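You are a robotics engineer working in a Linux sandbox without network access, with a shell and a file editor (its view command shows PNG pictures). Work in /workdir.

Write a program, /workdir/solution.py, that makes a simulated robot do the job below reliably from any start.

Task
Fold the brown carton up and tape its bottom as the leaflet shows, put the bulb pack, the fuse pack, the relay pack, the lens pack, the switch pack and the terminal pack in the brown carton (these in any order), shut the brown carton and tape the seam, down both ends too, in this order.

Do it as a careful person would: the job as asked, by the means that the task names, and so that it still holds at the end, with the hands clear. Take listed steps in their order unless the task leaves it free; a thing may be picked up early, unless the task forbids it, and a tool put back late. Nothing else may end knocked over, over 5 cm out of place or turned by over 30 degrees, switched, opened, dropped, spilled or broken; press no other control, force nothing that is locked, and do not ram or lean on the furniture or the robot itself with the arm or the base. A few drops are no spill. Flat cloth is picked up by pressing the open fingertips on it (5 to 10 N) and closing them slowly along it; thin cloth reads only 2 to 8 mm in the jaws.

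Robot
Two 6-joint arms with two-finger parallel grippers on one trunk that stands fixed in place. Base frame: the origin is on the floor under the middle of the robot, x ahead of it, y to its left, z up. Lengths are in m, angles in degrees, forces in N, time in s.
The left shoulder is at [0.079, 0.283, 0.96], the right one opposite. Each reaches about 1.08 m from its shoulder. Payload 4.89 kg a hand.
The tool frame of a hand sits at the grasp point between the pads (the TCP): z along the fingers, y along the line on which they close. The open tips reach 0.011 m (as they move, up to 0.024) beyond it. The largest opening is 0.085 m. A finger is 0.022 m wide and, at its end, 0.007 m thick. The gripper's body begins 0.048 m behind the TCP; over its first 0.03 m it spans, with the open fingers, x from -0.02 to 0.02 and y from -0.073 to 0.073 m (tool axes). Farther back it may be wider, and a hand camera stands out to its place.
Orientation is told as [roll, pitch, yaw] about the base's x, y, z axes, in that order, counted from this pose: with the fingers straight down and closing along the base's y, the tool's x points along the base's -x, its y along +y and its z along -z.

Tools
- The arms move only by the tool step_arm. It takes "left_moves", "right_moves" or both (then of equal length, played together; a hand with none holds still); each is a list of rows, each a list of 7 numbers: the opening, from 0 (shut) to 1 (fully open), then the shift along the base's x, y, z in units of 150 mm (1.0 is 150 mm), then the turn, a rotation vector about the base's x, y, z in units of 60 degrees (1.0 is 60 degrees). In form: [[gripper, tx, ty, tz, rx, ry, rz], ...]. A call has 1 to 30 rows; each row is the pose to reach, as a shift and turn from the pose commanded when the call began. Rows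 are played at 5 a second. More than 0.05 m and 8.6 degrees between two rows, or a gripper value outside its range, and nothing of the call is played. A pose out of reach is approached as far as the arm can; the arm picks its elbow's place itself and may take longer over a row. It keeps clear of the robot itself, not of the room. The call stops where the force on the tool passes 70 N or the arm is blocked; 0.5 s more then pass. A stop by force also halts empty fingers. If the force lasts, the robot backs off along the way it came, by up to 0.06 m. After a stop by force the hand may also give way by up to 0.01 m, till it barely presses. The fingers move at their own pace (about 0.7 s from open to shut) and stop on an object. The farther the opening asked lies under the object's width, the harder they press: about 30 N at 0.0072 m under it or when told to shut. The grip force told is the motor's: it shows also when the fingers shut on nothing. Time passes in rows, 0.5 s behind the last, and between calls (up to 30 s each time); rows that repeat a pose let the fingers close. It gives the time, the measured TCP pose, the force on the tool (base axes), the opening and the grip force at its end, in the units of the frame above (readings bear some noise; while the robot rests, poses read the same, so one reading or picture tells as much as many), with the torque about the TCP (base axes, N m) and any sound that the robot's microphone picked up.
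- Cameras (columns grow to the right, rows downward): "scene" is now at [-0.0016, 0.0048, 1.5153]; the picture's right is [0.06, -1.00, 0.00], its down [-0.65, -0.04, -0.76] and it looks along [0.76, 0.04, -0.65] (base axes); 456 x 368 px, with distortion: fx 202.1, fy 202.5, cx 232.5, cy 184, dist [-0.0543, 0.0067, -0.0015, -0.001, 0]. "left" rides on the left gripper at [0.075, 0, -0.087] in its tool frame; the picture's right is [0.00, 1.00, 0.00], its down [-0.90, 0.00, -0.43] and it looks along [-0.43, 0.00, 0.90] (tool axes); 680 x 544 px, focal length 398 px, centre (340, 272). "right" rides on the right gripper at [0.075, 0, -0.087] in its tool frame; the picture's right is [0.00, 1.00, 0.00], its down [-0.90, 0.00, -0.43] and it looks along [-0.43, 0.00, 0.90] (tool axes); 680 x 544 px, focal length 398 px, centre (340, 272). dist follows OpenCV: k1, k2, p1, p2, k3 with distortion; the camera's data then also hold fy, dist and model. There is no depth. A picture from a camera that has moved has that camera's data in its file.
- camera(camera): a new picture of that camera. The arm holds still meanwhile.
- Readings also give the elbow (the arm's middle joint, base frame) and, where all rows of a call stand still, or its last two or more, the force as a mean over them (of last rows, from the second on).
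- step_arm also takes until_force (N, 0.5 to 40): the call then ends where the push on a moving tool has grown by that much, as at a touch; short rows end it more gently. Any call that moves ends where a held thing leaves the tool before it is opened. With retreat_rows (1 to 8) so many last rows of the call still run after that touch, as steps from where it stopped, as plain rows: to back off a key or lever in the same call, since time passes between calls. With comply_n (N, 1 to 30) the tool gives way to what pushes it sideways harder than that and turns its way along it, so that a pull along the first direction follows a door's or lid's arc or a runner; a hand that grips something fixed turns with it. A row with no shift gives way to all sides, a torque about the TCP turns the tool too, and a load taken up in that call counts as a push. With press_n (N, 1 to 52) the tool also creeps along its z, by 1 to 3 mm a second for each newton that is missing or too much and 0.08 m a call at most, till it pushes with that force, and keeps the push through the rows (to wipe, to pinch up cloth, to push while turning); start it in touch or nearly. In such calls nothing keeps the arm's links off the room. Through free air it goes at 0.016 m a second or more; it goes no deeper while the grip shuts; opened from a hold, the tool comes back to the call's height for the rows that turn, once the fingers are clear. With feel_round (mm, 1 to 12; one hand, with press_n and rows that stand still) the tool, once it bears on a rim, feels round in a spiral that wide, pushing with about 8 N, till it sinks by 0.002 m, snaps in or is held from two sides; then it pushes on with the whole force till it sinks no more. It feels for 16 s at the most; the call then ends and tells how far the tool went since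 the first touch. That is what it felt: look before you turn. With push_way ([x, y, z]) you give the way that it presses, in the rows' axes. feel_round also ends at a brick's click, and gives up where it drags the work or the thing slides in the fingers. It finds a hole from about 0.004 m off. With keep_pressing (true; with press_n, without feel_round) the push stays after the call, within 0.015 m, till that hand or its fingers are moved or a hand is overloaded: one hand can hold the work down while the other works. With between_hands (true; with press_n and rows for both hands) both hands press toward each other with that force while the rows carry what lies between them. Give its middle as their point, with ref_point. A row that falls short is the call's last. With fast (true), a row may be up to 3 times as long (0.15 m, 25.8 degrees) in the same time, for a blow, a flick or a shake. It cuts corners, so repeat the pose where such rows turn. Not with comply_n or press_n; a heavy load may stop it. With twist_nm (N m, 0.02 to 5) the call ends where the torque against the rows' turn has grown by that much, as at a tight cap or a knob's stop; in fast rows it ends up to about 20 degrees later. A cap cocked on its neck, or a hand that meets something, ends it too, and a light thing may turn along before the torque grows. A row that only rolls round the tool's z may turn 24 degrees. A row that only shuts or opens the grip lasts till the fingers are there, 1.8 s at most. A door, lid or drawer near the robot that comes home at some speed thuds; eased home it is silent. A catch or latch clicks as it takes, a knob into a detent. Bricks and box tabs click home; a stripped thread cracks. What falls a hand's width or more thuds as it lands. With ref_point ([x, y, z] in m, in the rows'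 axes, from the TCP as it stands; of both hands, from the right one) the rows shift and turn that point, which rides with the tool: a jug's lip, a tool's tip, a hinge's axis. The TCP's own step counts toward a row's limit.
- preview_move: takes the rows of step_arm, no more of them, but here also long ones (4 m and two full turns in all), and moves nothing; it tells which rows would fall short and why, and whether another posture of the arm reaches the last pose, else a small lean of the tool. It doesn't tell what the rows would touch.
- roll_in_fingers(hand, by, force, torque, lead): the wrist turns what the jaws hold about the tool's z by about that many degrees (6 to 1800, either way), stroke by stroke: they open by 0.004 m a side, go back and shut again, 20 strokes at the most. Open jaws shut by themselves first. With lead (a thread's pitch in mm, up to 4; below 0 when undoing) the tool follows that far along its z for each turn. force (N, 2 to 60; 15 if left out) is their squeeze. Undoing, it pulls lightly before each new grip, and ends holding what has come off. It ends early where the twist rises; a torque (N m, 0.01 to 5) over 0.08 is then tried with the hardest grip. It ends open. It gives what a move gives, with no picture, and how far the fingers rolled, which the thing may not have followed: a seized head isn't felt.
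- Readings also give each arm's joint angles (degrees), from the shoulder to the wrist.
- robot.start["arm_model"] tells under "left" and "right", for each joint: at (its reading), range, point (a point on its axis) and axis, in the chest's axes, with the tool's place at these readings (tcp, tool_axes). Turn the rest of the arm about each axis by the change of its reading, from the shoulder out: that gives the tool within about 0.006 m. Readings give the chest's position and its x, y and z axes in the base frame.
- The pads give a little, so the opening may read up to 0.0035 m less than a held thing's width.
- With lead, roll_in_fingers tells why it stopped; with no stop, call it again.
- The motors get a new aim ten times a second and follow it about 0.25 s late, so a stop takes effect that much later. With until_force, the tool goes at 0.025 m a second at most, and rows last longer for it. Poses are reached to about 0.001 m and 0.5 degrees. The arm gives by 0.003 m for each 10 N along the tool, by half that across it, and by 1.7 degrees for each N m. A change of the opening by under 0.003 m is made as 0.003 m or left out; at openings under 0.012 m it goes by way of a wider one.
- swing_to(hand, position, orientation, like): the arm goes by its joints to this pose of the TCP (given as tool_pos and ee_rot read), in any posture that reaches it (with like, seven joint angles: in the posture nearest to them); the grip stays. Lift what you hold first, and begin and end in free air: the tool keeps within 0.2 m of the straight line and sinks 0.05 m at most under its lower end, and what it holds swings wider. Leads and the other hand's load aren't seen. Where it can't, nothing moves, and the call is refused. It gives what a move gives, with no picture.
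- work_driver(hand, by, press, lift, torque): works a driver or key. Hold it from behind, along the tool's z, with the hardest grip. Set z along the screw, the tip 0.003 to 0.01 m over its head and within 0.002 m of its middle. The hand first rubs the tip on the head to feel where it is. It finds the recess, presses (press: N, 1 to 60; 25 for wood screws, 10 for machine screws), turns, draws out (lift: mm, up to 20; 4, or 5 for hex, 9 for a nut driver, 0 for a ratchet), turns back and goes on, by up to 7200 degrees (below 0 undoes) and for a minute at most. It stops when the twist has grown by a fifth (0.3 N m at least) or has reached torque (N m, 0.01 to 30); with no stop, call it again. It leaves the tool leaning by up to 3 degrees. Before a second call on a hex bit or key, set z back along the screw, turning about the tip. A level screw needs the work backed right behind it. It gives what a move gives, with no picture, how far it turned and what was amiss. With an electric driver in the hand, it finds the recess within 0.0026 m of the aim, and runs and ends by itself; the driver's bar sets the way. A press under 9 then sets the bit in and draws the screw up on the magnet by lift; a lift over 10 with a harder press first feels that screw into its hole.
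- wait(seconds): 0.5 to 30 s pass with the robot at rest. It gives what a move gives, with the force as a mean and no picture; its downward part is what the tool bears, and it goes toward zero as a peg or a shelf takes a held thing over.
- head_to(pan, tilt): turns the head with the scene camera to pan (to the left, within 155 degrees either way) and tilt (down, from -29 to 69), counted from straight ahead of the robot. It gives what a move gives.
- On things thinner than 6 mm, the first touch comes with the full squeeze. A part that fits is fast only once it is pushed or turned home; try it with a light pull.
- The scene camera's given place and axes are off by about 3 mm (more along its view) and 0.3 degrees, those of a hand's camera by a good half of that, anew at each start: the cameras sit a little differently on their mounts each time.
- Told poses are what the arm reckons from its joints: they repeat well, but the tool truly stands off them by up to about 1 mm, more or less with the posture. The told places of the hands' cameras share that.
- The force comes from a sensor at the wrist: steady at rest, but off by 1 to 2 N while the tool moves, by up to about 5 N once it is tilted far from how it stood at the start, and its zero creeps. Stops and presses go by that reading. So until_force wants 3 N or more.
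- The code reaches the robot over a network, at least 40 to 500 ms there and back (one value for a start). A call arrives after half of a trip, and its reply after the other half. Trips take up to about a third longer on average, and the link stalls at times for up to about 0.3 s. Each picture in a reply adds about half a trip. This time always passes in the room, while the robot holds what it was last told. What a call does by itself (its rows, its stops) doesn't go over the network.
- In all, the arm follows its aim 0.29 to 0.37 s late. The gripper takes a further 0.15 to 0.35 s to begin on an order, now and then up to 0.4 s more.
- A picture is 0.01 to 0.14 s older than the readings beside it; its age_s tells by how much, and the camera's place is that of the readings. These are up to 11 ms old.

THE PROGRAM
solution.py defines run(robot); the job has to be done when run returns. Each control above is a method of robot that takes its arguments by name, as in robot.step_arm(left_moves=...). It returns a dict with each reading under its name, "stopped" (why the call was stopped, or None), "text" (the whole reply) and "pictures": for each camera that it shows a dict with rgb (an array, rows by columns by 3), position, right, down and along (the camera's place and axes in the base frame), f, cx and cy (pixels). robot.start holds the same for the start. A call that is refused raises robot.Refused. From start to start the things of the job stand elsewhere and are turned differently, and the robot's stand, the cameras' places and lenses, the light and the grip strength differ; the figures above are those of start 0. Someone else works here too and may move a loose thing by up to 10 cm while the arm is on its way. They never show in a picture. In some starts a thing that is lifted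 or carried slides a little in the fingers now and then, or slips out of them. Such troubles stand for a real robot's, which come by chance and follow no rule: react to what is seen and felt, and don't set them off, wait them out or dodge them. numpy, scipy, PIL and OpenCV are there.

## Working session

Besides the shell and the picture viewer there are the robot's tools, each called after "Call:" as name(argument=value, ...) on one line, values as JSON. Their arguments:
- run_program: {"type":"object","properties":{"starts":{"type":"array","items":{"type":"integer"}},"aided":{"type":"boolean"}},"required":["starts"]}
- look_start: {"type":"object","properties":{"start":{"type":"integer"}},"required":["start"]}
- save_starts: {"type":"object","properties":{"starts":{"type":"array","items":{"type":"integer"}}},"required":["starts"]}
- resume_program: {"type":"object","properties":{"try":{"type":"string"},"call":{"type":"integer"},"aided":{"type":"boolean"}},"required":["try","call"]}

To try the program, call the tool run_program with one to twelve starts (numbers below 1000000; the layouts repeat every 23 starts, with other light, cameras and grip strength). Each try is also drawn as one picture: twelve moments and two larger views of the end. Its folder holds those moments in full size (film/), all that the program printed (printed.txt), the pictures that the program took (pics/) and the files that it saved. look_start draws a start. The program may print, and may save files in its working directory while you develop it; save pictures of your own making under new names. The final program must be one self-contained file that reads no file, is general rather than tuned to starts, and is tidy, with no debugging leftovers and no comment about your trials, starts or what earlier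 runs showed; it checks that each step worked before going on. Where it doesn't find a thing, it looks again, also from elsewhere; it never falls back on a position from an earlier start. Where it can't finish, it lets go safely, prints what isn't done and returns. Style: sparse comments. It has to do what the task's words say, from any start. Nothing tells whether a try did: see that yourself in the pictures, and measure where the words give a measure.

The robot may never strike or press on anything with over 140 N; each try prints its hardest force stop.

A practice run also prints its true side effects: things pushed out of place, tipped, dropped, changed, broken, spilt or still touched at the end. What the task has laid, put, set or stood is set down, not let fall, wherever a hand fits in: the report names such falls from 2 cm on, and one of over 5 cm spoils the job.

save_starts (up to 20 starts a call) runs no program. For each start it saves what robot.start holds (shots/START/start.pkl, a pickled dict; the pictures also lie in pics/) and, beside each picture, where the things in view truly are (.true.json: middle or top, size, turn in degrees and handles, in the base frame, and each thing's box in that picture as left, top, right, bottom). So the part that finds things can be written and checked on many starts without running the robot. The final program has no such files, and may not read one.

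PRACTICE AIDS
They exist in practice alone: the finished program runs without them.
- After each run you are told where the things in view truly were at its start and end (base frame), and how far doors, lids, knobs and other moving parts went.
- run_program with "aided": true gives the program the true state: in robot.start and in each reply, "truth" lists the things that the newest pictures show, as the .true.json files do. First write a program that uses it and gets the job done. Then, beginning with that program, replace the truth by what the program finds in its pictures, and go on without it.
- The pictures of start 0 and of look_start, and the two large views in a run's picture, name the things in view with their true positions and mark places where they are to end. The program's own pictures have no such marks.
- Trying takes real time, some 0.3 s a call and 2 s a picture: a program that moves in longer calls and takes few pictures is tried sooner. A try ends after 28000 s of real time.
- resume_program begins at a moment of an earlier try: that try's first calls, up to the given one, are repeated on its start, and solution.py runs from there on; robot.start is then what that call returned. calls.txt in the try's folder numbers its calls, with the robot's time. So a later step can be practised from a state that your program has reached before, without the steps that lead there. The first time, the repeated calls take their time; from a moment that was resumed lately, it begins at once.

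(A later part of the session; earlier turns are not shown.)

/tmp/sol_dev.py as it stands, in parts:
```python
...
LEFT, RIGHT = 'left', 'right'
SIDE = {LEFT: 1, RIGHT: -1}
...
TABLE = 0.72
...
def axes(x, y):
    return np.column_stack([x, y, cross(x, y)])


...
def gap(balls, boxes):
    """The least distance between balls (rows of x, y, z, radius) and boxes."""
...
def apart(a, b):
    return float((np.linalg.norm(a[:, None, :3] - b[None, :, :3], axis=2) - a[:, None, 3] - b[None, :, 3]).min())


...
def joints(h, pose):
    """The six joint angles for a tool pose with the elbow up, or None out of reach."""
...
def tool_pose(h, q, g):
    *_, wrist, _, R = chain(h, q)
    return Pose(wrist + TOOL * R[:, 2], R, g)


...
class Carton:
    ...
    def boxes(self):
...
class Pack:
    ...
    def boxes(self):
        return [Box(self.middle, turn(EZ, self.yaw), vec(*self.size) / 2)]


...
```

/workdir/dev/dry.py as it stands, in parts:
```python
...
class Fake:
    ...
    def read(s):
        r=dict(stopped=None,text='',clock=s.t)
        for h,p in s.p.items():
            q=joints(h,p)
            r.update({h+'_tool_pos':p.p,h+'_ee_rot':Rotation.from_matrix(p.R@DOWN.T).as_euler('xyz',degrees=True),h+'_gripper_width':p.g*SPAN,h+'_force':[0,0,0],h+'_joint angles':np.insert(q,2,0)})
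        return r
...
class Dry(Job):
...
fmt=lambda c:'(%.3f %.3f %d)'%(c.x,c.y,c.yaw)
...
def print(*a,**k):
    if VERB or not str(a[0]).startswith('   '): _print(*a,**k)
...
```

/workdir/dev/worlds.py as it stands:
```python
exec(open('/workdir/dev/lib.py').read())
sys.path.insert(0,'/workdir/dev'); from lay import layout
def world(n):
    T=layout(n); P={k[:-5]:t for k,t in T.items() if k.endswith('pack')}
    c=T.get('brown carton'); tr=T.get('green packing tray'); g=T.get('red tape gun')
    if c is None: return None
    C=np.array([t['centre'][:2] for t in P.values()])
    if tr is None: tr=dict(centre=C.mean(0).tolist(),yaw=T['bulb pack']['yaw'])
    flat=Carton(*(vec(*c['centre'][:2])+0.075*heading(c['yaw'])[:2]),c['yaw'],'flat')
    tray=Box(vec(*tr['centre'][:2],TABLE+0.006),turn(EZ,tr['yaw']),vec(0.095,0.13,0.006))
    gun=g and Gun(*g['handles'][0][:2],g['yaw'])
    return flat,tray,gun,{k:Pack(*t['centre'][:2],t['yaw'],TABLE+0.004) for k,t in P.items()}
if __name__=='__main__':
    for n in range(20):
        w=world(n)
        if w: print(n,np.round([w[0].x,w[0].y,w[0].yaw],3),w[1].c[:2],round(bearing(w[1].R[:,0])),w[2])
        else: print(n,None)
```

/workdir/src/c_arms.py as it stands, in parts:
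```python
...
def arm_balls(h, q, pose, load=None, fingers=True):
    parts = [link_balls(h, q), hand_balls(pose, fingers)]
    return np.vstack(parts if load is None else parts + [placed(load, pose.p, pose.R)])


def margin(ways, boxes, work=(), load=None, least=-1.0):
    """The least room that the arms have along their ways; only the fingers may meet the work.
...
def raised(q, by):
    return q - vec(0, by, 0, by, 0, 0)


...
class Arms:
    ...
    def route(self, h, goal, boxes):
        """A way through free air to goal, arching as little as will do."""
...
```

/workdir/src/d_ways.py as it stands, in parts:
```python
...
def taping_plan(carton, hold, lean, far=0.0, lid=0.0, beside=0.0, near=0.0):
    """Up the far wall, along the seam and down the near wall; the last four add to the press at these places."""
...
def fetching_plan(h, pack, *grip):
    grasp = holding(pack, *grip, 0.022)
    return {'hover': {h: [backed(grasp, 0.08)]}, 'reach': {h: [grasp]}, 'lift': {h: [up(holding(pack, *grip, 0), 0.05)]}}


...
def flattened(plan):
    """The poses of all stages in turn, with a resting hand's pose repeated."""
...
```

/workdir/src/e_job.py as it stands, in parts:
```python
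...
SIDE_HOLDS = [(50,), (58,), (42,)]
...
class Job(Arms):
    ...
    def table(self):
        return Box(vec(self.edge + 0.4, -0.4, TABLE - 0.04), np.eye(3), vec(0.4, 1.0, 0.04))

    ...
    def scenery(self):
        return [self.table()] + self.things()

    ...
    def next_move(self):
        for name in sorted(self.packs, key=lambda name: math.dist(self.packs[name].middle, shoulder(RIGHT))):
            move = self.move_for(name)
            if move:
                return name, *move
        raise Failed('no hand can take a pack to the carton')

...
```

```bash
cd /workdir && cat src/d_ways.py
```

```text
# ---------------------------------------------------------------- the hands' ways
# Each plan is a dict of stages, and each stage gives the poses for one hand or for both.

def up(pose, by, g=None):
    return shifted(pose, EZ * by, g)


def viewing(h, target, swing, slant, distance):
    """The open hand with target in the free part of its picture, seen from about the hand's shoulder."""
    yaw = bearing(target - shoulder(h)) + swing * -SIDE[h]
    R = leaning(yaw, slant - 14)
    return Pose(target - distance * (heading(yaw) * sin(slant) - EZ * cos(slant)) - R @ CAMERA, R, 1)


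def pinching(carton, name, angle, along, reach, lean, flip, g=0.0):
    """Fingers on both faces of a flap, reach from its crease, swung by lean along it."""
    crease, way, rise, normal = carton.flap(name, angle)
    R = frame(way * sin(lean) - rise * cos(lean), normal * flip)
    return tips_at(crease + way * along + rise * reach + normal * CARD / 2, R, 0)._replace(g=g)


def pushing(carton, name, angle, along, reach, R, g, off=0.0, face=1):
    """Fingertips on the outer (or inner) face of a flap."""
    crease, way, rise, normal = carton.flap(name, angle)
    return touching(crease + way * along + rise * reach + normal * (CARD * (face > 0) + off * face), normal * face, R, g)


def pitched(yaw, pitch):
    """Tool axes for a flap that points at the robot: one finger under it, the camera to the right."""
    f = heading(yaw + 90)
    return frame(f * cos(pitch) - EZ * sin(pitch), -EZ * cos(pitch) - f * sin(pitch))


def blended(carton, goal, t):
    return replace(carton, x=carton.x + (goal.x - carton.x) * t, y=carton.y + (goal.y - carton.y) * t,
                   yaw=carton.yaw + (goal.yaw - carton.yaw) * t)


def dragging_plan(flat, goal):
    """The open right hand presses on the flat carton and slides it to goal."""
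    way = [tips_at(blended(flat, goal, t).at(0, 0, 2 * CARD - 0.002), leaning(blended(flat, goal, t).yaw + 90, 0), 1) for t in np.linspace(0, 1, 6)]
    return {'hover': {RIGHT: [up(way[0], 0.12)]}, 'near': {RIGHT: [up(way[0], 0.015)]}, 'drag': {RIGHT: way},
            'leave': {RIGHT: [up(way[-1], 0.12)]}}


def opening_plan(flat, lean, pitch):
    """The left hand pins the lower wall at its end crease; the right lifts the upper wall by its flap."""
    e, homeward = flat.e, heading(bearing(shoulder(LEFT) - flat.middle))

    def pin(corner, press):
        normal = EZ * cos(corner) - e * sin(corner)
        edge = flat.at(-0.18, 0, CARD) + 0.009 * (e * cos(corner) + EZ * sin(corner))
        edge += normal * (CARD + max(0.0, 0.022 * sin(corner - lean)) - press)
        return tips_at(edge + 0.011 * (e * cos(lean) + EZ * sin(lean)), leaning(flat.yaw, lean), 0.85)

    def scoop(out, z):
        R = pitched(flat.yaw, 35)
        return tips_at(flat.at(0.005, -out, z) - R[:, 1] * 0.3 * SPAN / 2, R, 0.3)

    def hold(corner, slope, g=0.0):
        R = pitched(flat.yaw, max(pitch, slope))
        crease = flat.at(0.005 - SHORT * (1 - cos(corner)), -WALL / 2, 1.5 * CARD + SHORT * sin(corner))
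        return tips_at(crease - R[:, 2] * (FLAP - 0.028), R, 0)._replace(g=g)

    rising, falling = [12, 16, *range(20, 91, 5)], (80, 70, 60, 50, 40, 35)
    return {
        'hover': {LEFT: [shifted(pin(2, -0.06), homeward * 0.04)], RIGHT: [scoop(0.16, 0.09)]},
        'near': {LEFT: [pin(2, -0.01)], RIGHT: [scoop(0.135, 0.0065)]},
        'pin': {LEFT: [pin(2, 0.008)]},
        'scoop': {RIGHT: [scoop(*at) for at in ((0.12, 0.0065), (0.116, 0.011), (0.105, 0.012), (0.098, 0.016), (0.098, 0.026))]},
        'reach': {RIGHT: [hold(9, 22, 0.15)]},
        'open': {LEFT: [pin(c, max(0.001, 0.008 - c * 0.00015)) for c in rising] + [pin(c, 0) for c in falling],
                 RIGHT: [hold(c + 1, 25 - c * 0.4) for c in rising] + [hold(c, 0) for c in falling]},
        'leave': {LEFT: [shifted(pin(35, 0), EZ * 0.03 - e * 0.01 + homeward * 0.015), shifted(pin(35, 0), EZ * 0.1 + homeward * 0.08)]},
    }


def standing_plan(start, carton):
    """Swings the carton that the right hand holds level by a flap till it hangs, and stands it on its other flaps."""
    goal = pinching(carton, 'left', 0, -0.07, FLAP - 0.028, 0, -1)
    yaw, f = bearing(start.R[:, 0]), carton.f
    # the carton's foot drags till it hangs, and is then swung out to the left
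    return {
        'swing': {RIGHT: [Pose(start.p + EZ * 0.085, pitched(yaw, 20), 0), Pose(vec(*start.p[:2], goal.p[2] + 0.06), pitched(yaw, 55), 0),
                          Pose(goal.p + EZ * 0.06 - f * 0.06, pitched(carton.yaw, 75), 0), shifted(goal, EZ * 0.02 - f * 0.02)]},
        'stand': {RIGHT: [shifted(goal, EZ * 0.002 - f * 0.02), goal]},
        'leave': {RIGHT: [up(goal, 0.07, 0.3)]},
    }


def squaring_plan(carton, goal, beyond, lean, bend, left, right):
    """Both hands take the short flaps, shear the tube beyond square and set it down square at goal."""
    def hands(state, lift, g=0.0, out=0.0):
        return [up(pinching(state, name, -out, k * 0.012, FLAP - 0.034, -k * lean, flip, g), lift)
                for name, k, flip in (('near', -1, left), ('far', 1, right))]

    def stage(*pairs):
        return dict(zip(SIDE, map(list, zip(*pairs))))

    def mixed(t):
        return replace(blended(carton, goal, t), corner=carton.corner + (beyond - carton.corner) * t)

    return {
        'hover': stage(hands(carton, 0.06, 0.3)),
        'reach': stage(hands(carton, 0, 0.3)),
        'shear': stage(hands(carton, 0.008), *(hands(mixed(t), 0.008, out=bend * min(1.0, 2 * t)) for t in steps(0, 1, 0.06))),
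        'square': stage(*(hands(replace(goal, corner=c), 0.008, out=bend) for c in steps(beyond, 90, 6)), hands(goal, 0, out=bend)),
        'leave': stage([backed(pose, 0.05) for pose in hands(goal, 0, 0.6, bend)]),
    }


def short_flaps_plan(carton, beyond, leans, left, right):
    """Both short flaps are pushed in together, far enough to stay low."""
    plan = {'hover': {}, 'fold': {}, 'leave': {}}
    for h, name, flip, slant in ((LEFT, 'near', left, leans[0]), (RIGHT, 'far', right, leans[1])):
        out, angle = carton.crease(name)[2], getattr(carton, name)
        R = frame(-EZ * cos(slant) - out * sin(slant), cross(out, EZ) * flip)
        first = pushing(carton, name, angle, 0, 0.05, R, 0.3, 0.018)
        fold = [pushing(carton, name, a, 0, 0.05, R, 0.3) for a in (*np.linspace(angle, beyond, 17), *np.linspace(beyond, 55, 9))]
        plan['hover'][h], plan['fold'][h], plan['leave'][h] = [backed(first, 0.06)], [first] + fold, [backed(fold[-1], 0.08)]
    return plan


def tip_reach_on_flap(angle):
    return 0.055 - 0.015 * max(0.0, angle - 45) / 45


def straddling(carton, angle, off=0.0):
    """The open left hand with one finger on the left flap; at 90 degrees it stands across the seam."""
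    crease, way, rise, normal = carton.flap('left', angle)
    tip = crease - way * 0.04 + rise * tip_reach_on_flap(angle) + normal * (CARD + off)
    return tips_at(tip - carton.f * 0.4 * SPAN + EZ * 0.011 * sin(35), leaning(carton.yaw, 35), 0.8)


def closing(carton, angle, off=0.0):
    """The shut right hand on the outside of the right flap."""
    return pushing(carton, 'right', angle, 0.05, tip_reach_on_flap(angle), leaning(carton.yaw + 90, 25), 0, off)


def long_flaps_plan(carton):
    """The left flap is laid over the short ones while these are held down; then both long ones are shut and held."""
    def pinch(angle, g=0.0):
        return pinching(carton, 'left', angle, -0.078, 0.046, 60, 1, g)

    press = touching(carton.on_lid(0, -0.022, -0.0096), EZ, leaning(carton.yaw + 90, 10), 1)
    outside = shifted(closing(carton, carton.right, 0.018), -carton.f * 0.018)
    return {
        'hover': {LEFT: [backed(pinch(carton.left, 0.4), 0.06)], RIGHT: [up(press, 0.11)]},
        'reach': {LEFT: [pinch(carton.left, 0.4)]},
        'press': {RIGHT: [up(press, 0.045), press]},
        'lay': {LEFT: [pinch(a) for a in steps(carton.left, 60, 8)]},
        'cross': {RIGHT: [up(press, 0.11), up(outside, 0.07), outside]},
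        'shut right': {RIGHT: [closing(carton, a) for a in (carton.right, *steps(carton.right, 96, 8))]},
        'ease': {LEFT: [pinch(a) for a in (50, 42, 35)]},
        'change': {LEFT: [backed(pinch(35, 0.25), 0.07), up(backed(pinch(35, 0.25), 0.06), 0.05),
                          up(straddling(carton, 12, 0.015), 0.05), straddling(carton, 12, 0.015)]},
        'shut left': {LEFT: [straddling(carton, a) for a in steps(20, 90, 8)] + [up(straddling(carton, 90), -0.009)]},
        'leave': {RIGHT: [up(closing(carton, 96), 0.08)]},
    }


def shutting_plan(carton):
    """For long flaps that already lie over the short ones."""
    plan = long_flaps_plan(replace(carton, right=25))
    return {'hover': {LEFT: plan['change'][LEFT][-2:-1], RIGHT: plan['cross'][RIGHT][-2:-1]},
            'reach': {LEFT: plan['change'][LEFT][-1:], RIGHT: plan['cross'][RIGHT][-1:]},
            **{stage: plan[stage] for stage in ('shut right', 'shut left', 'leave')}}


Hold = namedtuple('Hold', 'roller R')


def on_handle(gun, lean, half_turns=0, place=HANDLE):
    """The fingers on the gun's handle, swung by lean toward its head."""
    return Pose(gun.at(place), leaning(gun.yaw, lean) @ turn(EZ, 180 * half_turns), 0.6)


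def gun_hold(lean):
    """The roller and the gun's axes in the tool frame."""
    R = on_handle(Gun(0, 0, 0), lean).R.T
    return Hold(R @ (ROLLER - HANDLE), R)


def gun_between(gun, goal, t):
    """The gun on its way to goal, turning about its roll, and so that its handle does not swing to the back on the right."""
    yaw = goal.yaw + (wrap(gun.yaw + 45) - 45 - goal.yaw) * (1 - t)
    x, y, _ = gun.at(ROLL) + (goal.at(ROLL) - gun.at(ROLL)) * t - Gun(0, 0, yaw, gun.side).at(ROLL)
    return Gun(x, y, yaw, gun.side)


def handling_plan(way):
    """The right hand takes hold at the first pose of a way and lets go at its last."""
    return {'hover': {RIGHT: [backed(way[0], 0.09)]}, 'reach': {RIGHT: way[:1]}, 'carry': {RIGHT: [pose._replace(g=0) for pose in way]},
            'leave': {RIGHT: way[-1:] * 4 + [backed(way[-1], 0.09)]}}


def sliding_plan(gun, goal, lean, half_turns):
    """Takes the gun to goal by its handle, without lifting its head off the table."""
    way = [on_handle(gun_between(gun, goal, t), lean, half_turns, HANDLE - EX * 0.04) for t in np.linspace(0, 1, 16)]
    return handling_plan(way[:1] + [up(pose, 0.003) for pose in way] + way[-1:])


def righting_plan(gun):
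    """The level hand takes the end of the handle, beyond the table's edge, and turns the gun over its roll."""
    ahead = heading(gun.yaw)
    grasp = Pose(gun.middle - ahead * 0.035, frame(ahead, EZ), 1)
    return handling_plan([carried(grasp, turn(ahead, a), grasp.p, grasp.p + EZ * (0.083 * sin(a) + 0.029 * (abs(cos(a)) - 1)))
                          for a in range(0, 181, 10)])


def raking_plan(roll, goal, yaw, lean):
    """The fingers come down on the gun's roll, behind the knob of its hub, and draw it to goal."""
    first, last = (touching(p + unit(roll - goal) * 0.022, EZ, leaning(yaw, lean), 0.15) for p in (roll, goal))
    return {'hover': {RIGHT: [up(first, 0.08)]}, 'touch': {RIGHT: [up(first, -0.014)]}, 'draw': {RIGHT: [first, last]}}


def rolling(carton, hold, along, high, tilt):
    """The right hand with the roller's middle at a place over the seam and the gun swung by tilt from hanging."""
    ahead = carton.e * sin(tilt) - EZ * cos(tilt)
    R = axes(ahead, cross(ahead, carton.f)) @ hold.R.T
    return Pose(carton.on_lid(along, 0, high) - R @ hold.roller, R, 0)


def roll_at(hand, hold):
    return hand.p + hand.R @ (hold.roller + hold.R @ (ROLL - ROLLER))


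def swinging(hold, x, y, yaw, dip):
    """The right hand with the gun's roll over a place, and its head dipped and just clear of the table."""
    hand = Pose(np.zeros(3), turn(EZ, yaw) @ turn(EY, dip) @ hold.R.T, 0)
    return shifted(hand, vec(x, y, TABLE + 0.065) - (*roll_at(hand, hold)[:2], (hand.R @ hold.roller)[2]))


def bringing_way(carton, hold, start, place, yaw):
    """Carries the gun low and level to place, turning it to yaw, and then tips it up behind the carton."""
    first = vec(*roll_at(start, hold)[:2], bearing(start.R @ hold.R[:, 0]), 0)
    level = vec(*place, yaw, 0)
    hanging = vec(*roll_at(rolling(carton, hold, 0.17, 0, 0), hold)[:2], carton.yaw - 90, 90)
    stations = [first, level, level + (hanging - level) * (0.35, 0.35, 0.7, 0.5), hanging]
    way = [first] + [at for a, b in zip(stations, stations[1:]) for at in np.linspace(a, b, 7)[1:]]
    return [swinging(hold, *at) for at in way] + [rolling(carton, hold, 0.15, 0.02, 0)]


def taping_plan(carton, hold, lean, far=0.0, lid=0.0, beside=0.0, near=0.0):
    """Up the far wall, along the seam and down the near wall; the last four add to the press at these places."""
    def gun(*places):
        return {RIGHT: [rolling(carton, hold, *place) for place in places]}

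    z = unit(carton.e - carton.f) * sin(lean) - EZ * cos(lean)
    side = touching(carton.on_lid(0, 0.06, -0.008), EZ, frame(z, cross(z, carton.f)), 0)
    a, b, top, low, lower = 0.114 - far, -0.112 + near, 0.0075 - lid, -0.055, -0.072 - lid
    return {
        'ready': {**gun((0.15, 0.02, 0)), LEFT: [up(straddling(carton, 90), -0.009)]},
        'behind': gun((0.145, -0.02, -15), (0.135, low, -15)),
        'far wall': gun((a, low, -15)),
        'rise': gun((a, -0.002, -15), *((a - 0.009 * (1 - cos(t)), top - 0.0095 * (1 - sin(t)), t / 6 - 15) for t in (20, 45, 70, 90))),
        'lid': gun((0.095, top, 0)),
        'first third': gun((0.04, top, 0)),
        'change': {LEFT: [up(straddling(carton, 90), 0.025), Pose(carton.on_lid(-0.07, 0.06, 0.06), side.R, 0), up(side, 0.035), up(side, 0.01)]},
        'beside': {LEFT: [up(side, -beside)]},
        'seam': gun((-0.03, top, 15), (-0.1, top, 35)),
        'corner': gun((-0.112, top, 40), (-0.124, top - 0.0055, 45), (-0.126, top - 0.0155, 50), (-0.124, top - 0.0195, 55)),
        'near wall': gun((b, top - 0.0195, 55)),
        'sink': gun((b, lower, 55)),
        'part': gun((-0.17, lower, 46), (-0.17, 0.09, 36)),
        'back': {**gun((-0.1, top + 0.064, 30), (0.03, top + 0.044, 10), (0.15, top + 0.044, 0)), LEFT: [backed(side, 0.06)]},
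    }


def tipped(carton):
    """The carton after a quarter turn about its seam that brings its top to the left."""
    return replace(carton, stance='side' if carton.stance == 'inverted' else 'upright', near=0, far=0, left=0, right=0)


def tipping_way(carton, goal, h, slant, swing, flip, press):
    """One hand's share in squeezing the end walls and giving the carton a quarter turn."""
    out = -SIDE[h] * carton.e
    away = EZ * cos(swing) - carton.f * sin(swing)
    R = frame(-out * cos(slant) - away * sin(slant), cross(away, out) * flip)
    wall = touching(carton.middle + out * (LONG / 2 + CARD) - away * 0.004, out, R, 0.6)
    held = shifted(wall, -out * press)

    def at(t, lift):
        angle = 90 * t
        R = turn(EZ, (goal.yaw - carton.yaw) * t) @ turn(carton.e, -angle)
        below = WALL / 2 + FLAP if carton.stance == 'inverted' else SHORT / 2 + CARD
        beside = SHORT / 2 + CARD if carton.stance == 'inverted' else WALL / 2 + CARD
        middle = carton.middle + (goal.middle - carton.middle) * t
        middle[2] = TABLE + below * cos(angle) + beside * sin(angle) + lift
        return carried(held, R, carton.middle, middle)

    carry = [at(0, 0.012)] + [at(t, 0.022) for t in steps(0, 0.93, 0.06)] + [at(1, 0.012)]
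    out_then = -SIDE[h] * goal.e
    return {'hover': [shifted(wall, out * 0.03 + EZ * 0.03)], 'near': [shifted(wall, out * 0.008)], 'squeeze': [held],
            'carry': carry, 'set': [at(1, 0)], 'leave': [shifted(at(1, 0), out_then * 0.025), shifted(at(1, 0.05), out_then * 0.035)]}


def joined(left, right):
    return {stage: {LEFT: left[stage], RIGHT: right[stage]} for stage in left}


def holding(pack, across, lean, half_turns, slack):
    """Fingers on the upper half of the two sides that lie across one of the pack's level axes."""
    R = leaning(pack.yaw + 90 * (1 - across) + 180 * half_turns, lean)
    return Pose(pack.middle + EZ * (pack.size[2] / 2 - 0.012) - R[:, 2] * 0.013, R, (pack.size[across] + slack) / SPAN)


def fetching_plan(h, pack, *grip):
    grasp = holding(pack, *grip, 0.022)
    return {'hover': {h: [backed(grasp, 0.08)]}, 'reach': {h: [grasp]}, 'lift': {h: [up(holding(pack, *grip, 0), 0.05)]}}


def setting_plan(h, berth, *grip):
    """Sets the held pack down, rolled onto the lower edge that faces the berth's open side."""
    pack, toward, roll, high = berth
    edge = pack.middle + toward * pack.size[1] / 2 - EZ * pack.size[2] / 2
    held, free = (carried(holding(pack, *grip, slack), turn(cross(EZ, toward), roll), edge, edge) for slack in (0, 0.01))
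    return {'hover': {h: [up(held, high)]}, 'sink': {h: [up(held, z) for z in steps(high, 0, 0.04)]},
            'release': {h: [free] * 3}, 'leave': {h: [backed(free, 0.025), up(backed(free, 0.025), high - 0.025)]}}


Berth = namedtuple('Berth', 'pack toward roll high')


def berth_in(carton, size, column, row, base=None):
    """A place for a pack in the carton; the outer columns lie on the short flaps and need the hand leant inward."""
    floor = base or TABLE + CARD * (1 + abs(column))
    pack = Pack(*carton.at(0.062 * column, 0.033 * row, 0)[:2], carton.yaw + 90, floor, size)
    return Berth(pack, -carton.e * (column or 1), 20 * abs(column), TABLE + 0.2 - floor)


def nudged(berth, by):
    x, y, _ = berth.pack.middle + berth.toward * by
    return berth._replace(pack=replace(berth.pack, x=x, y=y))


def spreading_plan(carton, beyond, lean, flip):
    """The long flaps are pushed outward together from inside, so that a hand fits between them."""
    ways = []
    for name, R in (('left', leaning(carton.yaw, lean)), ('right', leaning(carton.yaw + 90 * (1 - flip), 0))):
        angle, along = getattr(carton, name), -0.03 * FLAPS[name][1]
        first = pushing(carton, name, angle, along, 0.05, R, 0, 0.012, -1)
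        spread = [pushing(carton, name, a, along, 0.05, R, 0, 0, -1) for a in (*np.linspace(angle, -beyond, 10), -55, -40)]
        ways.append({'hover': [backed(first, 0.06)], 'spread': [first] + spread, 'leave': [backed(spread[-1], 0.07)]})
    return joined(*ways)


def shifting_plan(carton, goal, name, lean, flip):
    """The right hand takes an upper flap and slides the carton to goal."""
    def hand(t, lift=0.0, g=0.0):
        return up(pinching(blended(carton, goal, t), name, None, 0, FLAP - 0.03, lean, flip, g), lift)

    return {'hover': {RIGHT: [backed(hand(0, g=0.4), 0.06)]}, 'reach': {RIGHT: [hand(0, g=0.4)]},
            'slide': {RIGHT: [hand(t, 0.001) for t in np.linspace(0, 1, 12)] + [hand(1)]},
            'leave': {RIGHT: [backed(hand(1, g=0.4), 0.06)]}}


def flattened(plan):
    """The poses of all stages in turn, with a resting hand's pose repeated."""
    ways = {h: [] for stage in plan.values() for h in stage}
    for stage in plan.values():
        count = max(map(len, stage.values()))
        for h, way in ways.items():
            part = stage.get(h) or way[-1:]
            way += part + part[-1:] * (count - len(part))
    return ways
```

```bash
cd /workdir && cat src/a_geo.py
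```

```text
"""Folds up a carton, tapes its bottom, packs it, shuts it and tapes its top, with two arms."""
import contextlib
import itertools
import math
import re
from collections import namedtuple
from dataclasses import dataclass, replace

import cv2
import numpy as np
from scipy.ndimage import gaussian_filter1d, median_filter
from scipy.spatial.transform import Rotation

EX, EY, EZ = np.eye(3)
DOWN = np.diag([-1.0, 1.0, -1.0])
LEFT, RIGHT = 'left', 'right'
SIDE = {LEFT: 1, RIGHT: -1}
OTHER = {LEFT: RIGHT, RIGHT: LEFT}
TABLE = 0.72
LONG, SHORT, WALL, FLAP, CARD = 0.21, 0.15, 0.096, 0.076, 0.0036
PACK = (0.052, 0.042, 0.036)
SPAN = 0.085
CAMERA = np.array([0.075, 0, -0.087])

Pose = namedtuple('Pose', 'p R g')
Box = namedtuple('Box', 'c R half')


class Failed(Exception):
    pass


class Slipped(Failed):
    pass


# ---------------------------------------------------------------- geometry

def vec(*a):
    return np.array(a, float)


def unit(v):
    return v / np.linalg.norm(v)


def sin(deg):
    return math.sin(math.radians(deg))


def cos(deg):
    return math.cos(math.radians(deg))


def cross(a, b):
    return vec(a[1] * b[2] - a[2] * b[1], a[2] * b[0] - a[0] * b[2], a[0] * b[1] - a[1] * b[0])


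def wrap(deg, period=360):
    return (deg + period / 2) % period - period / 2


def heading(deg):
    return vec(cos(deg), sin(deg), 0)


def bearing(v):
    return math.degrees(math.atan2(v[1], v[0]))


def turn(axis, deg):
    x, y, z = unit(axis)
    k = np.array([[0, -z, y], [z, 0, -x], [-y, x, 0]])
    return np.eye(3) + sin(deg) * k + (1 - cos(deg)) * k @ k


def rotvec(R):
    return np.degrees(Rotation.from_matrix(R).as_rotvec())


def axes(x, y):
    return np.column_stack([x, y, cross(x, y)])


def frame(z, y):
    """Tool axes with the fingers along z, closing as nearly along y as that allows."""
    z = unit(z)
    y = unit(y - z * (y @ z))
    return np.column_stack([cross(y, z), y, z])


def leaning(yaw, lean):
    """Tool axes with the fingers swung from straight down toward the heading yaw."""
    return frame(heading(yaw) * sin(lean) - EZ * cos(lean), heading(yaw + 90))


def shifted(pose, by, g=None):
    return Pose(pose.p + by, pose.R, pose.g if g is None else g)


def backed(pose, by, g=None):
    return shifted(pose, -by * pose.R[:, 2], g)


def carried(pose, R, source, target):
    """The pose that moves a held thing's point source to target and turns the thing by R."""
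    return Pose(target + R @ (pose.p - source), R @ pose.R, pose.g)


def steps(a, b, most):
    return np.linspace(a, b, max(1, math.ceil(abs(b - a) / most)) + 1)[1:]


def tip_reach(g):
    """How far the fingertips stand beyond the TCP at the opening g."""
    return math.sqrt(0.0568 ** 2 - (g * SPAN / 2 - 0.0054) ** 2) - 0.032


def tips_at(point, R, g):
    return Pose(point - R[:, 2] * tip_reach(g), R, g)


def touching(point, normal, R, g):
    """The pose that sets the fingertips' nearest corner on the plane through point."""
    half = 0.011 * abs(R[:, 0] @ normal) + (g * SPAN / 2 + 0.007) * abs(R[:, 1] @ normal)
    return tips_at(point + normal * half, R, g)


def gap(balls, boxes):
    """The least distance between balls (rows of x, y, z, radius) and boxes."""
    if not len(boxes) or not len(balls):
        return 1.0
    c, R, half = (np.array(v) for v in zip(*boxes))
    d = np.abs((balls[None, :, :3] - c[:, None]) @ R) - half[:, None]
    d = np.linalg.norm(np.maximum(d, 0), axis=2) + np.minimum(d.max(axis=2), 0)
    return float((d - balls[:, 3]).min())


def over(box, points, beyond=0.0):
    """Whether points (x, y) lie over a level box, or by no more than beyond outside it."""
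    return (np.abs((points - box.c[:2]) @ box.R[:2, :2]) < box.half[:2] + beyond).all(axis=-1)


def apart(a, b):
    return float((np.linalg.norm(a[:, None, :3] - b[None, :, :3], axis=2) - a[:, None, 3] - b[None, :, 3]).min())


def placed(balls, p, R):
    return np.column_stack([balls[:, :3] @ R.T + p, balls[:, 3]])


# ---------------------------------------------------------------- the arms

UPPER, FORE, OFFSET, WRIST, TOOL = 0.425, 0.392, 0.134, 0.1, 0.242
LIMITS = np.array([[-170, 170], [-95, 112], [2, 164], [-66, 273], [-170, 170], [-175, 175]])
BODY = np.array([[0, 0, -0.26, 0.046], [0, 0, -0.21, 0.044], [0, 0, -0.165, 0.042], [0, 0, -0.125, 0.04],
                 [0, 0, -0.1, 0.034], [-0.046, 0, -0.094, 0.016], [-0.046, 0, -0.112, 0.016],
                 [0.08, 0, -0.098, 0.018], [0.058, 0, -0.11, 0.01],
                 [0, 0.052, -0.088, 0.019], [0, -0.052, -0.088, 0.019]])


def shoulder(h):
    return vec(0.06, 0.42 * SIDE[h], 0.96)


def joints(h, pose):
    """The six joint angles for a tool pose with the elbow up, or None out of reach."""
    k, (x, y, z) = SIDE[h], pose.R.T
    d = pose.p - TOOL * z - shoulder(h)
    radius = math.hypot(d[0], d[1])
    if radius < 0.2:
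        return None
    head = bearing(d) + k * math.degrees(math.asin(OFFSET / radius))
    ahead, across = heading(head), heading(head + 90)
    link = unit(cross(z, across))
    d = d - WRIST * link
    far, high = d @ ahead, d[2]
    c = (far ** 2 + high ** 2 - UPPER ** 2 - FORE ** 2) / (2 * UPPER * FORE)
    if abs(c) > 1:
        return None
    bend = math.degrees(math.acos(c))
    lift = bearing((high, far)) - bearing((UPPER + FORE * c, FORE * sin(bend)))
    return vec(-k * head, lift, bend, (lift + bend + bearing((link @ ahead, link[2])) + 76) % 360 - 76,
               bearing((-k * z @ across, z @ cross(across, link))), -k * bearing((-link @ x, link @ y)))


def chain(h, q):
    """Elbow, forearm end, first wrist point, wrist, the arm plane's outer normal and the tool axes."""
    k = SIDE[h]
    ahead, across = heading(-k * q[0]), heading(90 - k * q[0])
    elbow = shoulder(h) + UPPER * (ahead * sin(q[1]) + EZ * cos(q[1]))
    end = elbow + FORE * (ahead * sin(q[1] + q[2]) + EZ * cos(q[1] + q[2]))
    rise = q[3] - q[1] - q[2]
    link = ahead * cos(rise) + EZ * sin(rise)
    z = cross(across, link) * sin(q[4]) - k * across * cos(q[4])
    x = k * cross(z, link) * sin(q[5]) - link * cos(q[5])
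    first = end - k * across * OFFSET
    return elbow, end, first, first + WRIST * link, k * across, axes(x, cross(z, x))


def tool_pose(h, q, g):
    *_, wrist, _, R = chain(h, q)
    return Pose(wrist + TOOL * R[:, 2], R, g)


def freedom(q):
    """Room left to the reach and the joint limits, in metres or their like."""
    stretch = math.sqrt(UPPER ** 2 + FORE ** 2 + 2 * UPPER * FORE * cos(q[2]))
    limit = min((q - LIMITS[:, 0]).min(), (LIMITS[:, 1] - q).min(), q[4] - 12, 168 - q[4])
    return min(UPPER + FORE - stretch, limit * 0.0025)


def hand_balls(pose, fingers=True):
    w = pose.g * SPAN / 2
    tip = tip_reach(pose.g)
    rows = [(0.036 + w * 0.55, -0.066, 0.016), (0.016 + w, tip - 0.06, 0.017)]
    if fingers:
        rows += [(0.006 + w, tip - 0.035, 0.012), (0.002 + w, tip - 0.02, 0.01), (0.001 + w, tip - 0.008, 0.008)]
    pairs = [(0, s * y, z, r) for y, z, r in rows for s in (1, -1)]
    return placed(np.vstack([BODY, pairs]), pose.p, pose.R)


def link_balls(h, q):
    elbow, end, first, wrist, out, _ = chain(h, q)
    rows = [(*(elbow + (end - elbow) * t), 0.046) for t in np.linspace(0.15, 1, 7)]
    rows += [(*(shoulder(h) + (elbow - shoulder(h)) * t - out * 0.138), 0.1) for t in np.linspace(0.4, 1, 5)]
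    rows += [(*p, 0.047) for p in (end + out * 0.015, (end + first) / 2, first * 1.2 - wrist * 0.2, (first + wrist) / 2)]
    return np.array(rows + [(*elbow, 0.07)])


# ---------------------------------------------------------------- the things

FLAPS = {'near': ('short', -1), 'far': ('short', 1), 'right': ('long', -1), 'left': ('long', 1)}


@dataclass(frozen=True)
class Carton:
    """The walls' middle, the seam's heading, the corner angle and how far the upper flaps are folded in.

    The seam runs along e from the near flap to the far one, and f points to the left of it."""
    x: float
    y: float
    yaw: float
    stance: str = 'inverted'
    corner: float = 90.0
    near: float = 0.0
    far: float = 0.0
    right: float = 0.0
    left: float = 0.0

    @property
    def e(self):
        return heading(self.yaw)

    @property
    def f(self):
        return heading(self.yaw + 90)

    @property
    def middle(self):
        height = {'flat': 0, 'inverted': FLAP + WALL / 2, 'side': CARD + SHORT / 2, 'upright': CARD + WALL / 2}
        return vec(self.x, self.y, TABLE + height[self.stance])

    def at(self, e, f, z):
        return self.middle + self.e * e + self.f * f + EZ * z

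    def on_lid(self, e, f, z):
        return self.at(e, f, WALL / 2 + CARD + z)

    @property
    def inside(self):
        return Box(self.middle, axes(self.e, self.f), vec(LONG, SHORT, WALL) / 2)

    def crease(self, name):
        """Middle, direction and outward normal of an upper flap's crease."""
        kind, k = FLAPS[name]
        d = heading(self.yaw + self.corner)
        if kind == 'long':
            return self.middle + k * d * SHORT / 2 + EZ * WALL / 2, self.e, k * self.f
        return self.at(k * LONG / 2, 0, WALL / 2 - 0.004), d, k * cross(d, EZ)

    def flap(self, name, angle=None):
        """The crease's middle and direction, the way up the flap and its outer normal."""
        angle = getattr(self, name) if angle is None else angle
        crease, along, out = self.crease(name)
        return crease, along, EZ * cos(angle) - out * sin(angle), out * cos(angle) + EZ * sin(angle)

    def boxes(self):
        e, f, mid, R = self.e, self.f, self.middle, axes(self.e, self.f)
        if self.stance == 'flat':
            layers = (-0.075, 0.105, 0.124, 0.0018, 0.0018), (0.075, 0.105, 0.124, 0.009, 0.003), (-0.105, 0.075, 0.12, 0.0075, 0.003)
            return [Box(mid + e * s + EZ * z, R, vec(a, b, c)) for s, a, b, z, c in layers]
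        if self.stance == 'side':
            return [Box(mid - f * (FLAP - CARD) / 2, R, vec(LONG / 2 + CARD, (WALL + FLAP + CARD) / 2, SHORT / 2 + CARD))]
        out = []
        for name, (kind, _) in FLAPS.items():
            half = (LONG if kind == 'long' else SHORT) / 2
            crease, along, normal = self.crease(name)
            foot = TABLE + 0.004 * (kind == 'short')
            out.append(Box(vec(*crease[:2], (foot + crease[2]) / 2) + normal * CARD / 2, np.column_stack([along, normal, EZ]),
                           vec(half + 0.002, CARD / 2, (crease[2] - foot) / 2)))
            *_, up, normal = self.flap(name)
            out.append(Box(crease + up * FLAP / 2 + normal * CARD / 2, np.column_stack([along, normal, up]),
                           vec(half - 0.0025, CARD / 2, FLAP / 2)))
        return out


@dataclass(frozen=True)
class Pack:
    x: float
    y: float
    yaw: float
    floor: float
    size: tuple = PACK

    @property
    def middle(self):
        return vec(self.x, self.y, self.floor + self.size[2] / 2)

    def boxes(self):
        return [Box(self.middle, turn(EZ, self.yaw), vec(*self.size) / 2)]


# The tape gun's own axes: x along the handle toward the head, y toward the roll, z along the roll's axis.
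HANDLE, ROLL, ROLLER = vec(0.045, 0, 0.004), vec(0.129, 0.027, 0), vec(0.2345, -0.032, 0)
ROLL_RADIUS, ROLLER_RADIUS, TAPE = 0.0535, 0.012, 0.05
GUN_BALLS = np.array([[-0.045, 0, 0, 0.02], [0, 0, 0, 0.02], [0.07, 0.02, 0, 0.03], [0.129, 0.027, 0, 0.059],
                      [0.19, 0, 0, 0.04], [0.2345, -0.032, 0, 0.028]])


@dataclass(frozen=True)
class Gun:
    """The handle's middle and heading; side is -1 if the gun lies upside down, and 0 if only its roll has been made out."""
    x: float
    y: float
    yaw: float
    side: int = 1

    @property
    def middle(self):
        return vec(self.x, self.y, TABLE + 0.029)

    def at(self, point):
        return self.middle + turn(EZ, self.yaw) @ (point * (1, self.side, 1))

    def boxes(self):
        parts = [(0.005, 0, -0.011 * (self.side < 0), 0.066, 0.011, 0.017), (0.129, 0.027, 0, 0.055, 0.055, 0.029),
                 (0.21, -0.015, 0, 0.04, 0.035, 0.029)] + [(0.08, 0.005, 0, 0.052, 0.028, 0.029)] * (self.side < 0)
        return [Box(self.at(vec(*part[:3])), turn(EZ, self.yaw), vec(*part[3:])) for part in parts]


class Handle(Gun):
    def boxes(self):
        return super().boxes()[:1]
```

```bash
cd /workdir && cat > /tmp/an1.py <<'EOF'
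import sys; sys.argv=sys.argv[:1]
exec(open('/workdir/dev/dry.py').read().rsplit("if __name__",1)[0])
def load(s,n):
    j=Dry(Fake()); vars(j).update(pickle.load(open('/tmp/fz_%d_%d.pkl'%(s,n),'rb'))); j.robot.p=dict(j.aim); return j
EOF
cat > /tmp/an2.py <<'EOF'
exec(open('/tmp/an1.py').read())
for s,n in ((103,0),(103,9)):
    j=load(s,n); c=j.carton
    print(n,fmt(c),fmt(j.spot),j.edge,c.stance)
    for o in SIDE_HOLDS:
        P=taping_plan(c,j.hold,*o)
        print(o,{k:[ (h[0],round(margin({h:v[h]},[j.table()])*1000)) for h in v] for k,v in P.items()})
    print('spot',[round(margin(flattened(taping_plan(j.spot,j.hold,*o)),[j.table()])*1000) for o in SIDE_HOLDS])
EOF
python3 /tmp/an2.py
grep -h "see_carton\|carton" runs/064_start55/log.txt | head -40 | cut -c1-200
```

```text
0 (0.771 -0.140 -54) (0.781 -0.140 -48) 0.6760000000000003 inverted
(50,) {'ready': [('r', 71), ('l', 152)], 'behind': [('r', 64)], 'far wall': [('r', 61)], 'rise': [('r', 61)], 'lid': [('r', 63)], 'first third': [('r', 55)], 'change': [('l', 58)], 'beside': [('l', 64)], 'seam': [('r', 54)], 'corner': [('r', 70)], 'near wall': [('r', 97)], 'sink': [('r', 97)], 'part': [('r', 55)], 'back': [('r', 58), ('l', 66)]}
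(58,) {'ready': [('r', 71), ('l', 152)], 'behind': [('r', 64)], 'far wall': [('r', 61)], 'rise': [('r', 61)], 'lid': [('r', 63)], 'first third': [('r', 55)], 'change': [('l', 50)], 'beside': [('l', 50)], 'seam': [('r', 54)], 'corner': [('r', 70)], 'near wall': [('r', 97)], 'sink': [('r', 97)], 'part': [('r', 55)], 'back': [('r', 58), ('l', 50)]}
(42,) {'ready': [('r', 71), ('l', 152)], 'behind': [('r', 64)], 'far wall': [('r', 61)], 'rise': [('r', 61)], 'lid': [('r', 63)], 'first third': [('r', 55)], 'change': [('l', 47)], 'beside': [('l', 54)], 'seam': [('r', 54)], 'corner': [('r', 70)], 'near wall': [('r', 97)], 'sink': [('r', 97)], 'part': [('r', 55)], 'back': [('r', 58), ('l', 54)]}
spot [38, 44, 28]
9 (0.783 -0.139 -54) (0.785 -0.140 -48) 0.6800000000000003 inverted
(50,) {'ready': [('r', 70), ('l', 151)], 'behind': [('r', 63)], 'far wall': [('r', 60)], 'rise': [('r', 60)], 'lid': [('r', 62)], 'first third': [('r', 54)], 'change': [('l', 47)], 'beside': [('l', 53)], 'seam': [('r', 54)], 'corner': [('r', 71)], 'near wall': [('r', 98)], 'sink': [('r', 98)], 'part': [('r', 56)], 'back': [('r', 59), ('l', 54)]}
(58,) {'ready': [('r', 70), ('l', 151)], 'behind': [('r', 63)], 'far wall': [('r', 60)], 'rise': [('r', 60)], 'lid': [('r', 62)], 'first third': [('r', 54)], 'change': [('l', 50)], 'beside': [('l', 50)], 'seam': [('r', 54)], 'corner': [('r', 71)], 'near wall': [('r', 98)], 'sink': [('r', 98)], 'part': [('r', 56)], 'back': [('r', 59), ('l', 50)]}
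(42,) {'ready': [('r', 70), ('l', 151)], 'behind': [('r', 63)], 'far wall': [('r', 60)], 'rise': [('r', 60)], 'lid': [('r', 62)], 'first third': [('r', 54)], 'change': [('l', 36)], 'beside': [('l', 43)], 'seam': [('r', 54)], 'corner': [('r', 71)], 'near wall': [('r', 98)], 'sink': [('r', 98)], 'part': [('r', 56)], 'back': [('r', 59), ('l', 42)]}
spot [36, 42, 27]
== #6 t14 stand_carton fla(0.8425 -0.2244 -90.8 c90 n0 f0 r0 l0) 09:18
== #32 t87 square_carton inv(0.7649 -0.1518 -47.2 c37 n0 f0 r0 l0) 09:20
== #163 t392 tip_carton inv(0.7824 -0.1197 -43.0 c90 n90 f90 r90 l90) 09:30
== #191 t449 tip_carton sid(0.7783 -0.1426 -87.3 c90 n0 f0 r0 l0) 09:32
```

```bash
cd /workdir && cat > /tmp/an2.py <<'EOF'
exec(open('/tmp/an1.py').read())
np.set_printoptions(precision=0,suppress=True,linewidth=200)
for s,n in ((103,0),):
    j=load(s,n); c=j.carton
    for c in (j.carton,j.spot):
      W=flattened(taping_plan(c,j.hold,50))
      for a,b in zip(W[LEFT],W[RIGHT]):
        qa,qb=joints(LEFT,a),joints(RIGHT,b)
        print(qa,qb,round(1000*apart(arm_balls(LEFT,qa,a),arm_balls(RIGHT,qb,b))))
      print()
EOF
python3 /tmp/an2.py; grep -h "tape_seam" runs/06[34]_*/log.txt | grep -o "[iu][np][vr]([^c]*" | awk '{print $3}' | sort -n | tr '\n' ' '
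```

```text
[ 23.  44.  78. 153.  73. -26.] [-10.  29.  81. 149.  58. 146.] 223
[ 23.  44.  78. 153.  73. -26.] [-14.  37.  75. 141.  47. 149.] 252
[ 23.  44.  78. 153.  73. -26.] [-14.  38.  79. 146.  47. 149.] 231
[ 23.  44.  78. 153.  73. -26.] [-13.  36.  82. 149.  47. 151.] 212
[ 23.  44.  78. 153.  73. -26.] [-13.  33.  78. 142.  47. 151.] 233
[ 23.  44.  78. 153.  73. -26.] [-12.  32.  80. 144.  50. 150.] 223
[ 23.  44.  78. 153.  73. -26.] [-10.  30.  82. 147.  53. 150.] 210
[ 23.  44.  78. 153.  73. -26.] [ -8.  28.  84. 151.  57. 150.] 195
[ 23.  44.  78. 153.  73. -26.] [ -7.  27.  86. 153.  59. 149.] 181
[ 23.  44.  78. 153.  73. -26.] [ -6.  26.  87. 154.  60. 150.] 174
[ 23.  44.  78. 153.  73. -26.] [ -2.  23.  92. 157.  63. 153.] 131
[ 23.  42.  77. 150.  73. -26.] [ -2.  23.  92. 157.  63. 153.] 112
[  11.   49.   60.  112.   40. -144.] [ -2.  23.  92. 157.  63. 153.] 156
[  13.   59.   44.  107.   40. -141.] [ -2.  23.  92. 157.  63. 153.] 125
[  13.   60.   45.  110.   40. -141.] [ -2.  23.  92. 157.  63. 153.] 134
[  13.   61.   46.  111.   40. -141.] [ -2.  23.  92. 157.  63. 153.] 139
[  13.   61.   46.  111.   40. -141.] [ 12.  19. 100. 169.  81. 153.] 101
[  13.   61.   46.  111.   40. -141.] [ 31.  23. 102. 181. 108. 149.] 76
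[  13.   61.   46.  111.   40. -141.] [ 35.  26. 101. 184. 114. 147.] 58
[  13.   61.   46.  111.   40. -141.] [ 38.  29. 101. 187. 120. 145.] 23
[  13.   61.   46.  111.   40. -141.] [ 41.  33. 100. 192. 125. 141.] 4
[  13.   61.   46.  111.   40. -141.] [ 43.  36.  99. 197. 129. 137.] -3
[  13.   61.   46.  111.   40. -141.] [ 42.  36. 100. 198. 128. 136.] 6
[  13.   61.   46.  111.   40. -141.] [ 42.  42. 100. 204. 128. 136.] 35
[  13.   61.   46.  111.   40. -141.] [ 43.  38. 100. 194. 125. 147.] 2
[  13.   61.   46.  111.   40. -141.] [ 38.  20.  94. 167. 115. 153.] 53
[  10.   57.   46.  104.   40. -146.] [ 28.  17.  97. 169. 103. 152.] 124
[  10.   57.   46.  104.   40. -146.] [  4.  19.  92. 158.  72. 151.] 162
[  10.   57.   46.  104.   40. -146.] [-10.  28.  78. 144.  58. 146.] 262
-50.1 -49.8 -49.8 -49.6 -49.5 -49.4 -49.4 -49.2 -49.0 -48.5 -48.5 -48.4 -48.4 -48.3 -48.2 -48.1 -47.9 -47.8 -47.5 -47.5 -47.5 -47.4 -47.4 -47.2 -47.1 -47.1 -47.1 -47.1 -47.0 -46.8 -46.8 -46.8 -46.5 -46.4 -46.3 -46.1 -46.0 -45.9 -45.9 -45.8 -45.6 -44.4 -43.3 -42.6 Traceback (most recent call last):
  File "/tmp/an2.py", line 10, in <module>
    print()
    ~~~~~^^
  File "<string>", line 61, in print
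IndexError: tuple index out of range
```

```bash
cd /workdir && cat > /tmp/an2.py <<'EOF'
exec(open('/tmp/an1.py').read())
np.set_printoptions(precision=1,suppress=True,linewidth=200)
for s,n in ((101,20),(102,20)):
    j=load(s,n); c=j.carton
    print(n,fmt(c),{k:fmt(p) for k,p in j.packs.items()},[joints(h,j.aim[h]) for h in SIDE])
    name,berth,(h,grip,taken,put)=j.next_move(); print(name,h,grip,taken,put)
    goal=fetching_plan(h,j.packs[name],*grip,taken)['hover'][h][0]
    for p in j.route(h,goal,j.scenery()+c.boxes()): print('.',joints(h,p))
EOF
python3 /tmp/an2.py | tail -50; grep FAKE /tmp/f1.txt | cut -c1-200
```

```text
20 (0.690 -0.168 -46) {'bulb': '(0.820 -0.030 35)', 'fuse': '(0.893 0.015 30)', 'relay': '(0.776 0.036 28)', 'lens': '(0.849 0.084 31)', 'switch': '(0.733 0.105 30)', 'terminal': '(0.806 0.152 33)'} [array([-1.5,  3.3, 85.5, 88.9, 90. , -1.5]), array([ 12.1,  35.1,  73.9, 120.1,  89. , 132.2])]
relay right (1, -14) 1 1
. [ 13.5  36.2  73.5 121.1  89.  137.6]
. [ 14.8  37.2  73.2 122.1  89.  142.9]
. [ 16.2  38.3  72.8 123.2  88.9 148.3]
. [ 17.5  39.3  72.4 124.2  88.9 153.6]
. [ 18.9  40.4  72.  125.3  88.9 159. ]
. [ 20.2  41.4  71.7 126.3  88.8 164.3]
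. [ 21.6  42.5  71.3 127.3  88.8 169.7]
. [ 22.9  43.5  70.9 128.4  88.8 175.1]
. [ 22.9  45.2  70.9 130.   88.8 175.1]
. [ 22.9  46.8  70.9 131.7  88.8 175.1]
. [ 22.9  48.5  70.9 133.4  88.8 175.1]
20 (0.695 -0.163 -48) {'bulb': '(0.820 -0.030 35)', 'fuse': '(0.893 0.015 30)', 'relay': '(0.776 0.036 28)', 'lens': '(0.849 0.084 31)', 'switch': '(0.733 0.105 30)', 'terminal': '(0.806 0.152 33)'} [array([-1.5,  3.3, 85.5, 88.9, 90. , -1.5]), array([  7.7,  38.1,  58.7,  96.7,  90. , 113.7])]
relay right (1, 0) 1 0
. [  8.9  39.2  57.8  97.   90.  118.5]
. [ 10.1  40.4  56.9  97.2  90.  123.2]
. [ 11.3  41.5  56.   97.5  90.  128. ]
. [ 12.5  42.7  55.1  97.8  90.  132.7]
. [ 13.8  43.8  54.2  98.   90.  137.5]
. [ 15.   44.9  53.4  98.3  90.  142.2]
. [ 16.2  46.1  52.5  98.6  90.  146.9]
. [ 17.4  47.2  51.6  98.8  90.  151.7]
. [ 18.6  48.4  50.7  99.1  90.  156.4]
. [ 19.8  49.5  49.8  99.3  90.  161.2]
. [ 21.   50.7  48.9  99.6  90.  165.9]
. [ 22.2  51.8  48.   99.9  90.  170.7]
. [ 23.4  53.   47.2 100.1  90.  175.4]
. [ 23.4  54.6  47.2 101.8  90.  175.4]
. [ 23.4  56.3  47.2 103.5  90.  175.4]
. [ 23.4  58.   47.2 105.1  90.  175.4]
101 20 FAIL Failed('FAKE reach right [0.7471 0.0217 0.8954] [ 22.9264  43.5106  70 ['pack_up:803', 'move_pack:770', 'take_pack:726', 'arrive:95', 'travel:83', 'move:149'] rR cpu 2
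102 20 FAIL Failed('FAKE reach right [0.764  0.0309 0.9049] [ 23.4186  52.9777  47 ['pack_up:803', 'move_pack:770', 'arrive:95', 'travel:83', 'move:149', 'do:145'] rR cpu 2
```

```bash
cd /workdir && python3 - <<'EOF'
import pickle
s=pickle.load(open('shots/0/start.pkl','rb'))
print([j['range'] for j in s['arm_model']['right']['joints']] if 'joints' in s['arm_model']['right'] else s['arm_model']['right'])
EOF
cat > /tmp/an2.py <<'EOF'
exec(open('/tmp/an1.py').read())
np.set_printoptions(precision=3,suppress=True,linewidth=200)
for s,n in ((101,6),(200,0),(201,2),(202,8),(203,10),(204,3)):
    j=load(s,n); c=j.carton; j.reading=j.robot.read()
    for h in SIDE:
      if j.aim[h].p[2]<1.0:
        p=j.aim[h]; q=joints(h,p); B=j.scenery()+c.boxes()
        print(n,h,fmt(c),'rel',(p.p-c.middle)@axes(c.e,c.f),p.p[2]-TABLE,'z',p.R[:,2]@axes(c.e,c.f),'load',j.load[h] is not None,
          [round(1000*gap(arm_balls(h,raised(q,a),tool_pose(h,raised(q,a),p.g),j.load[h]),B)) for a in (0,2,4,6,8,10,14)])
EOF
python3 /tmp/an2.py
```

```text
{'at': [8.36, 12.24, 0.0, 102.73, 114.99, 89.99, 8.36], 'range': [[-170.0, 170.0], [-95.0, 112.0], [0.0, 0.0], [2.0, 164.0], [-66.0, 273.0], [-170.0, 170.0], [-175.0, 175.0]], 'point': [[0.06, -0.42, 0.0], [0.0399, -0.2835, 0.0], [0.0399, -0.2835, 0.0], [0.1482, -0.4, 0.4153], [0.4997, -0.3483, 0.2498], [0.4813, -0.2227, 0.2498], [0.5803, -0.2081, 0.1499]], 'axis': [[0.0, 0.0, 1.0], [-0.1453, 0.9894, 0.0], [0.0, 0.0, 0.0], [-0.1453, 0.9894, 0.0], [0.1453, -0.9894, 0.0], [-0.9894, -0.1453, -0.0004], [0.0003, 0.0002, -1.0]], 'slides': [False, False, False, False, False, False, False], 'tcp': [0.5803, -0.2081, 0.0078], 'tool_axes': [[-1.0, 0.0, -0.0003], [0.0, 1.0, 0.0002], [0.0003, 0.0002, -1.0]]}
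6 right (0.787 -0.293 -40) rel [-0.043  0.138  0.051] 0.10221600407021691 z [ 0.127 -0.318 -0.94 ] load True [4, -5, -22, -34, -7, 20, 67]
0 right (0.781 -0.140 -48) rel [-0.136  0.117  0.05 ] 0.1016843226018892 z [ 0.409  0.157 -0.899] load True [10, 1, -8, -8, 1, 13, 48]
2 right (0.781 -0.270 -48) rel [-0.064  0.137  0.041] 0.09261384444158804 z [-0.062 -0.234 -0.97 ] load True [2, -6, -16, -36, -15, 12, 54]
8 right (0.735 -0.180 -48) rel [-0.088  0.134  0.051] 0.10221600407021691 z [ 0.186 -0.287 -0.94 ] load True [9, -6, -26, -30, -5, 16, 59]
10 right (0.733 -0.150 -48) rel [-0.296  0.272  0.039] 0.0902160040702169 z [ 0.281  0.195 -0.94 ] load False [59, 82, 105, 131, 157, 184, 219]
3 right (0.688 -0.173 -49) rel [-0.076  0.161  0.05 ] 0.1016843226018892 z [ 0.301 -0.319 -0.899] load True [20, 8, -4, -18, -4, 19, 69]
```

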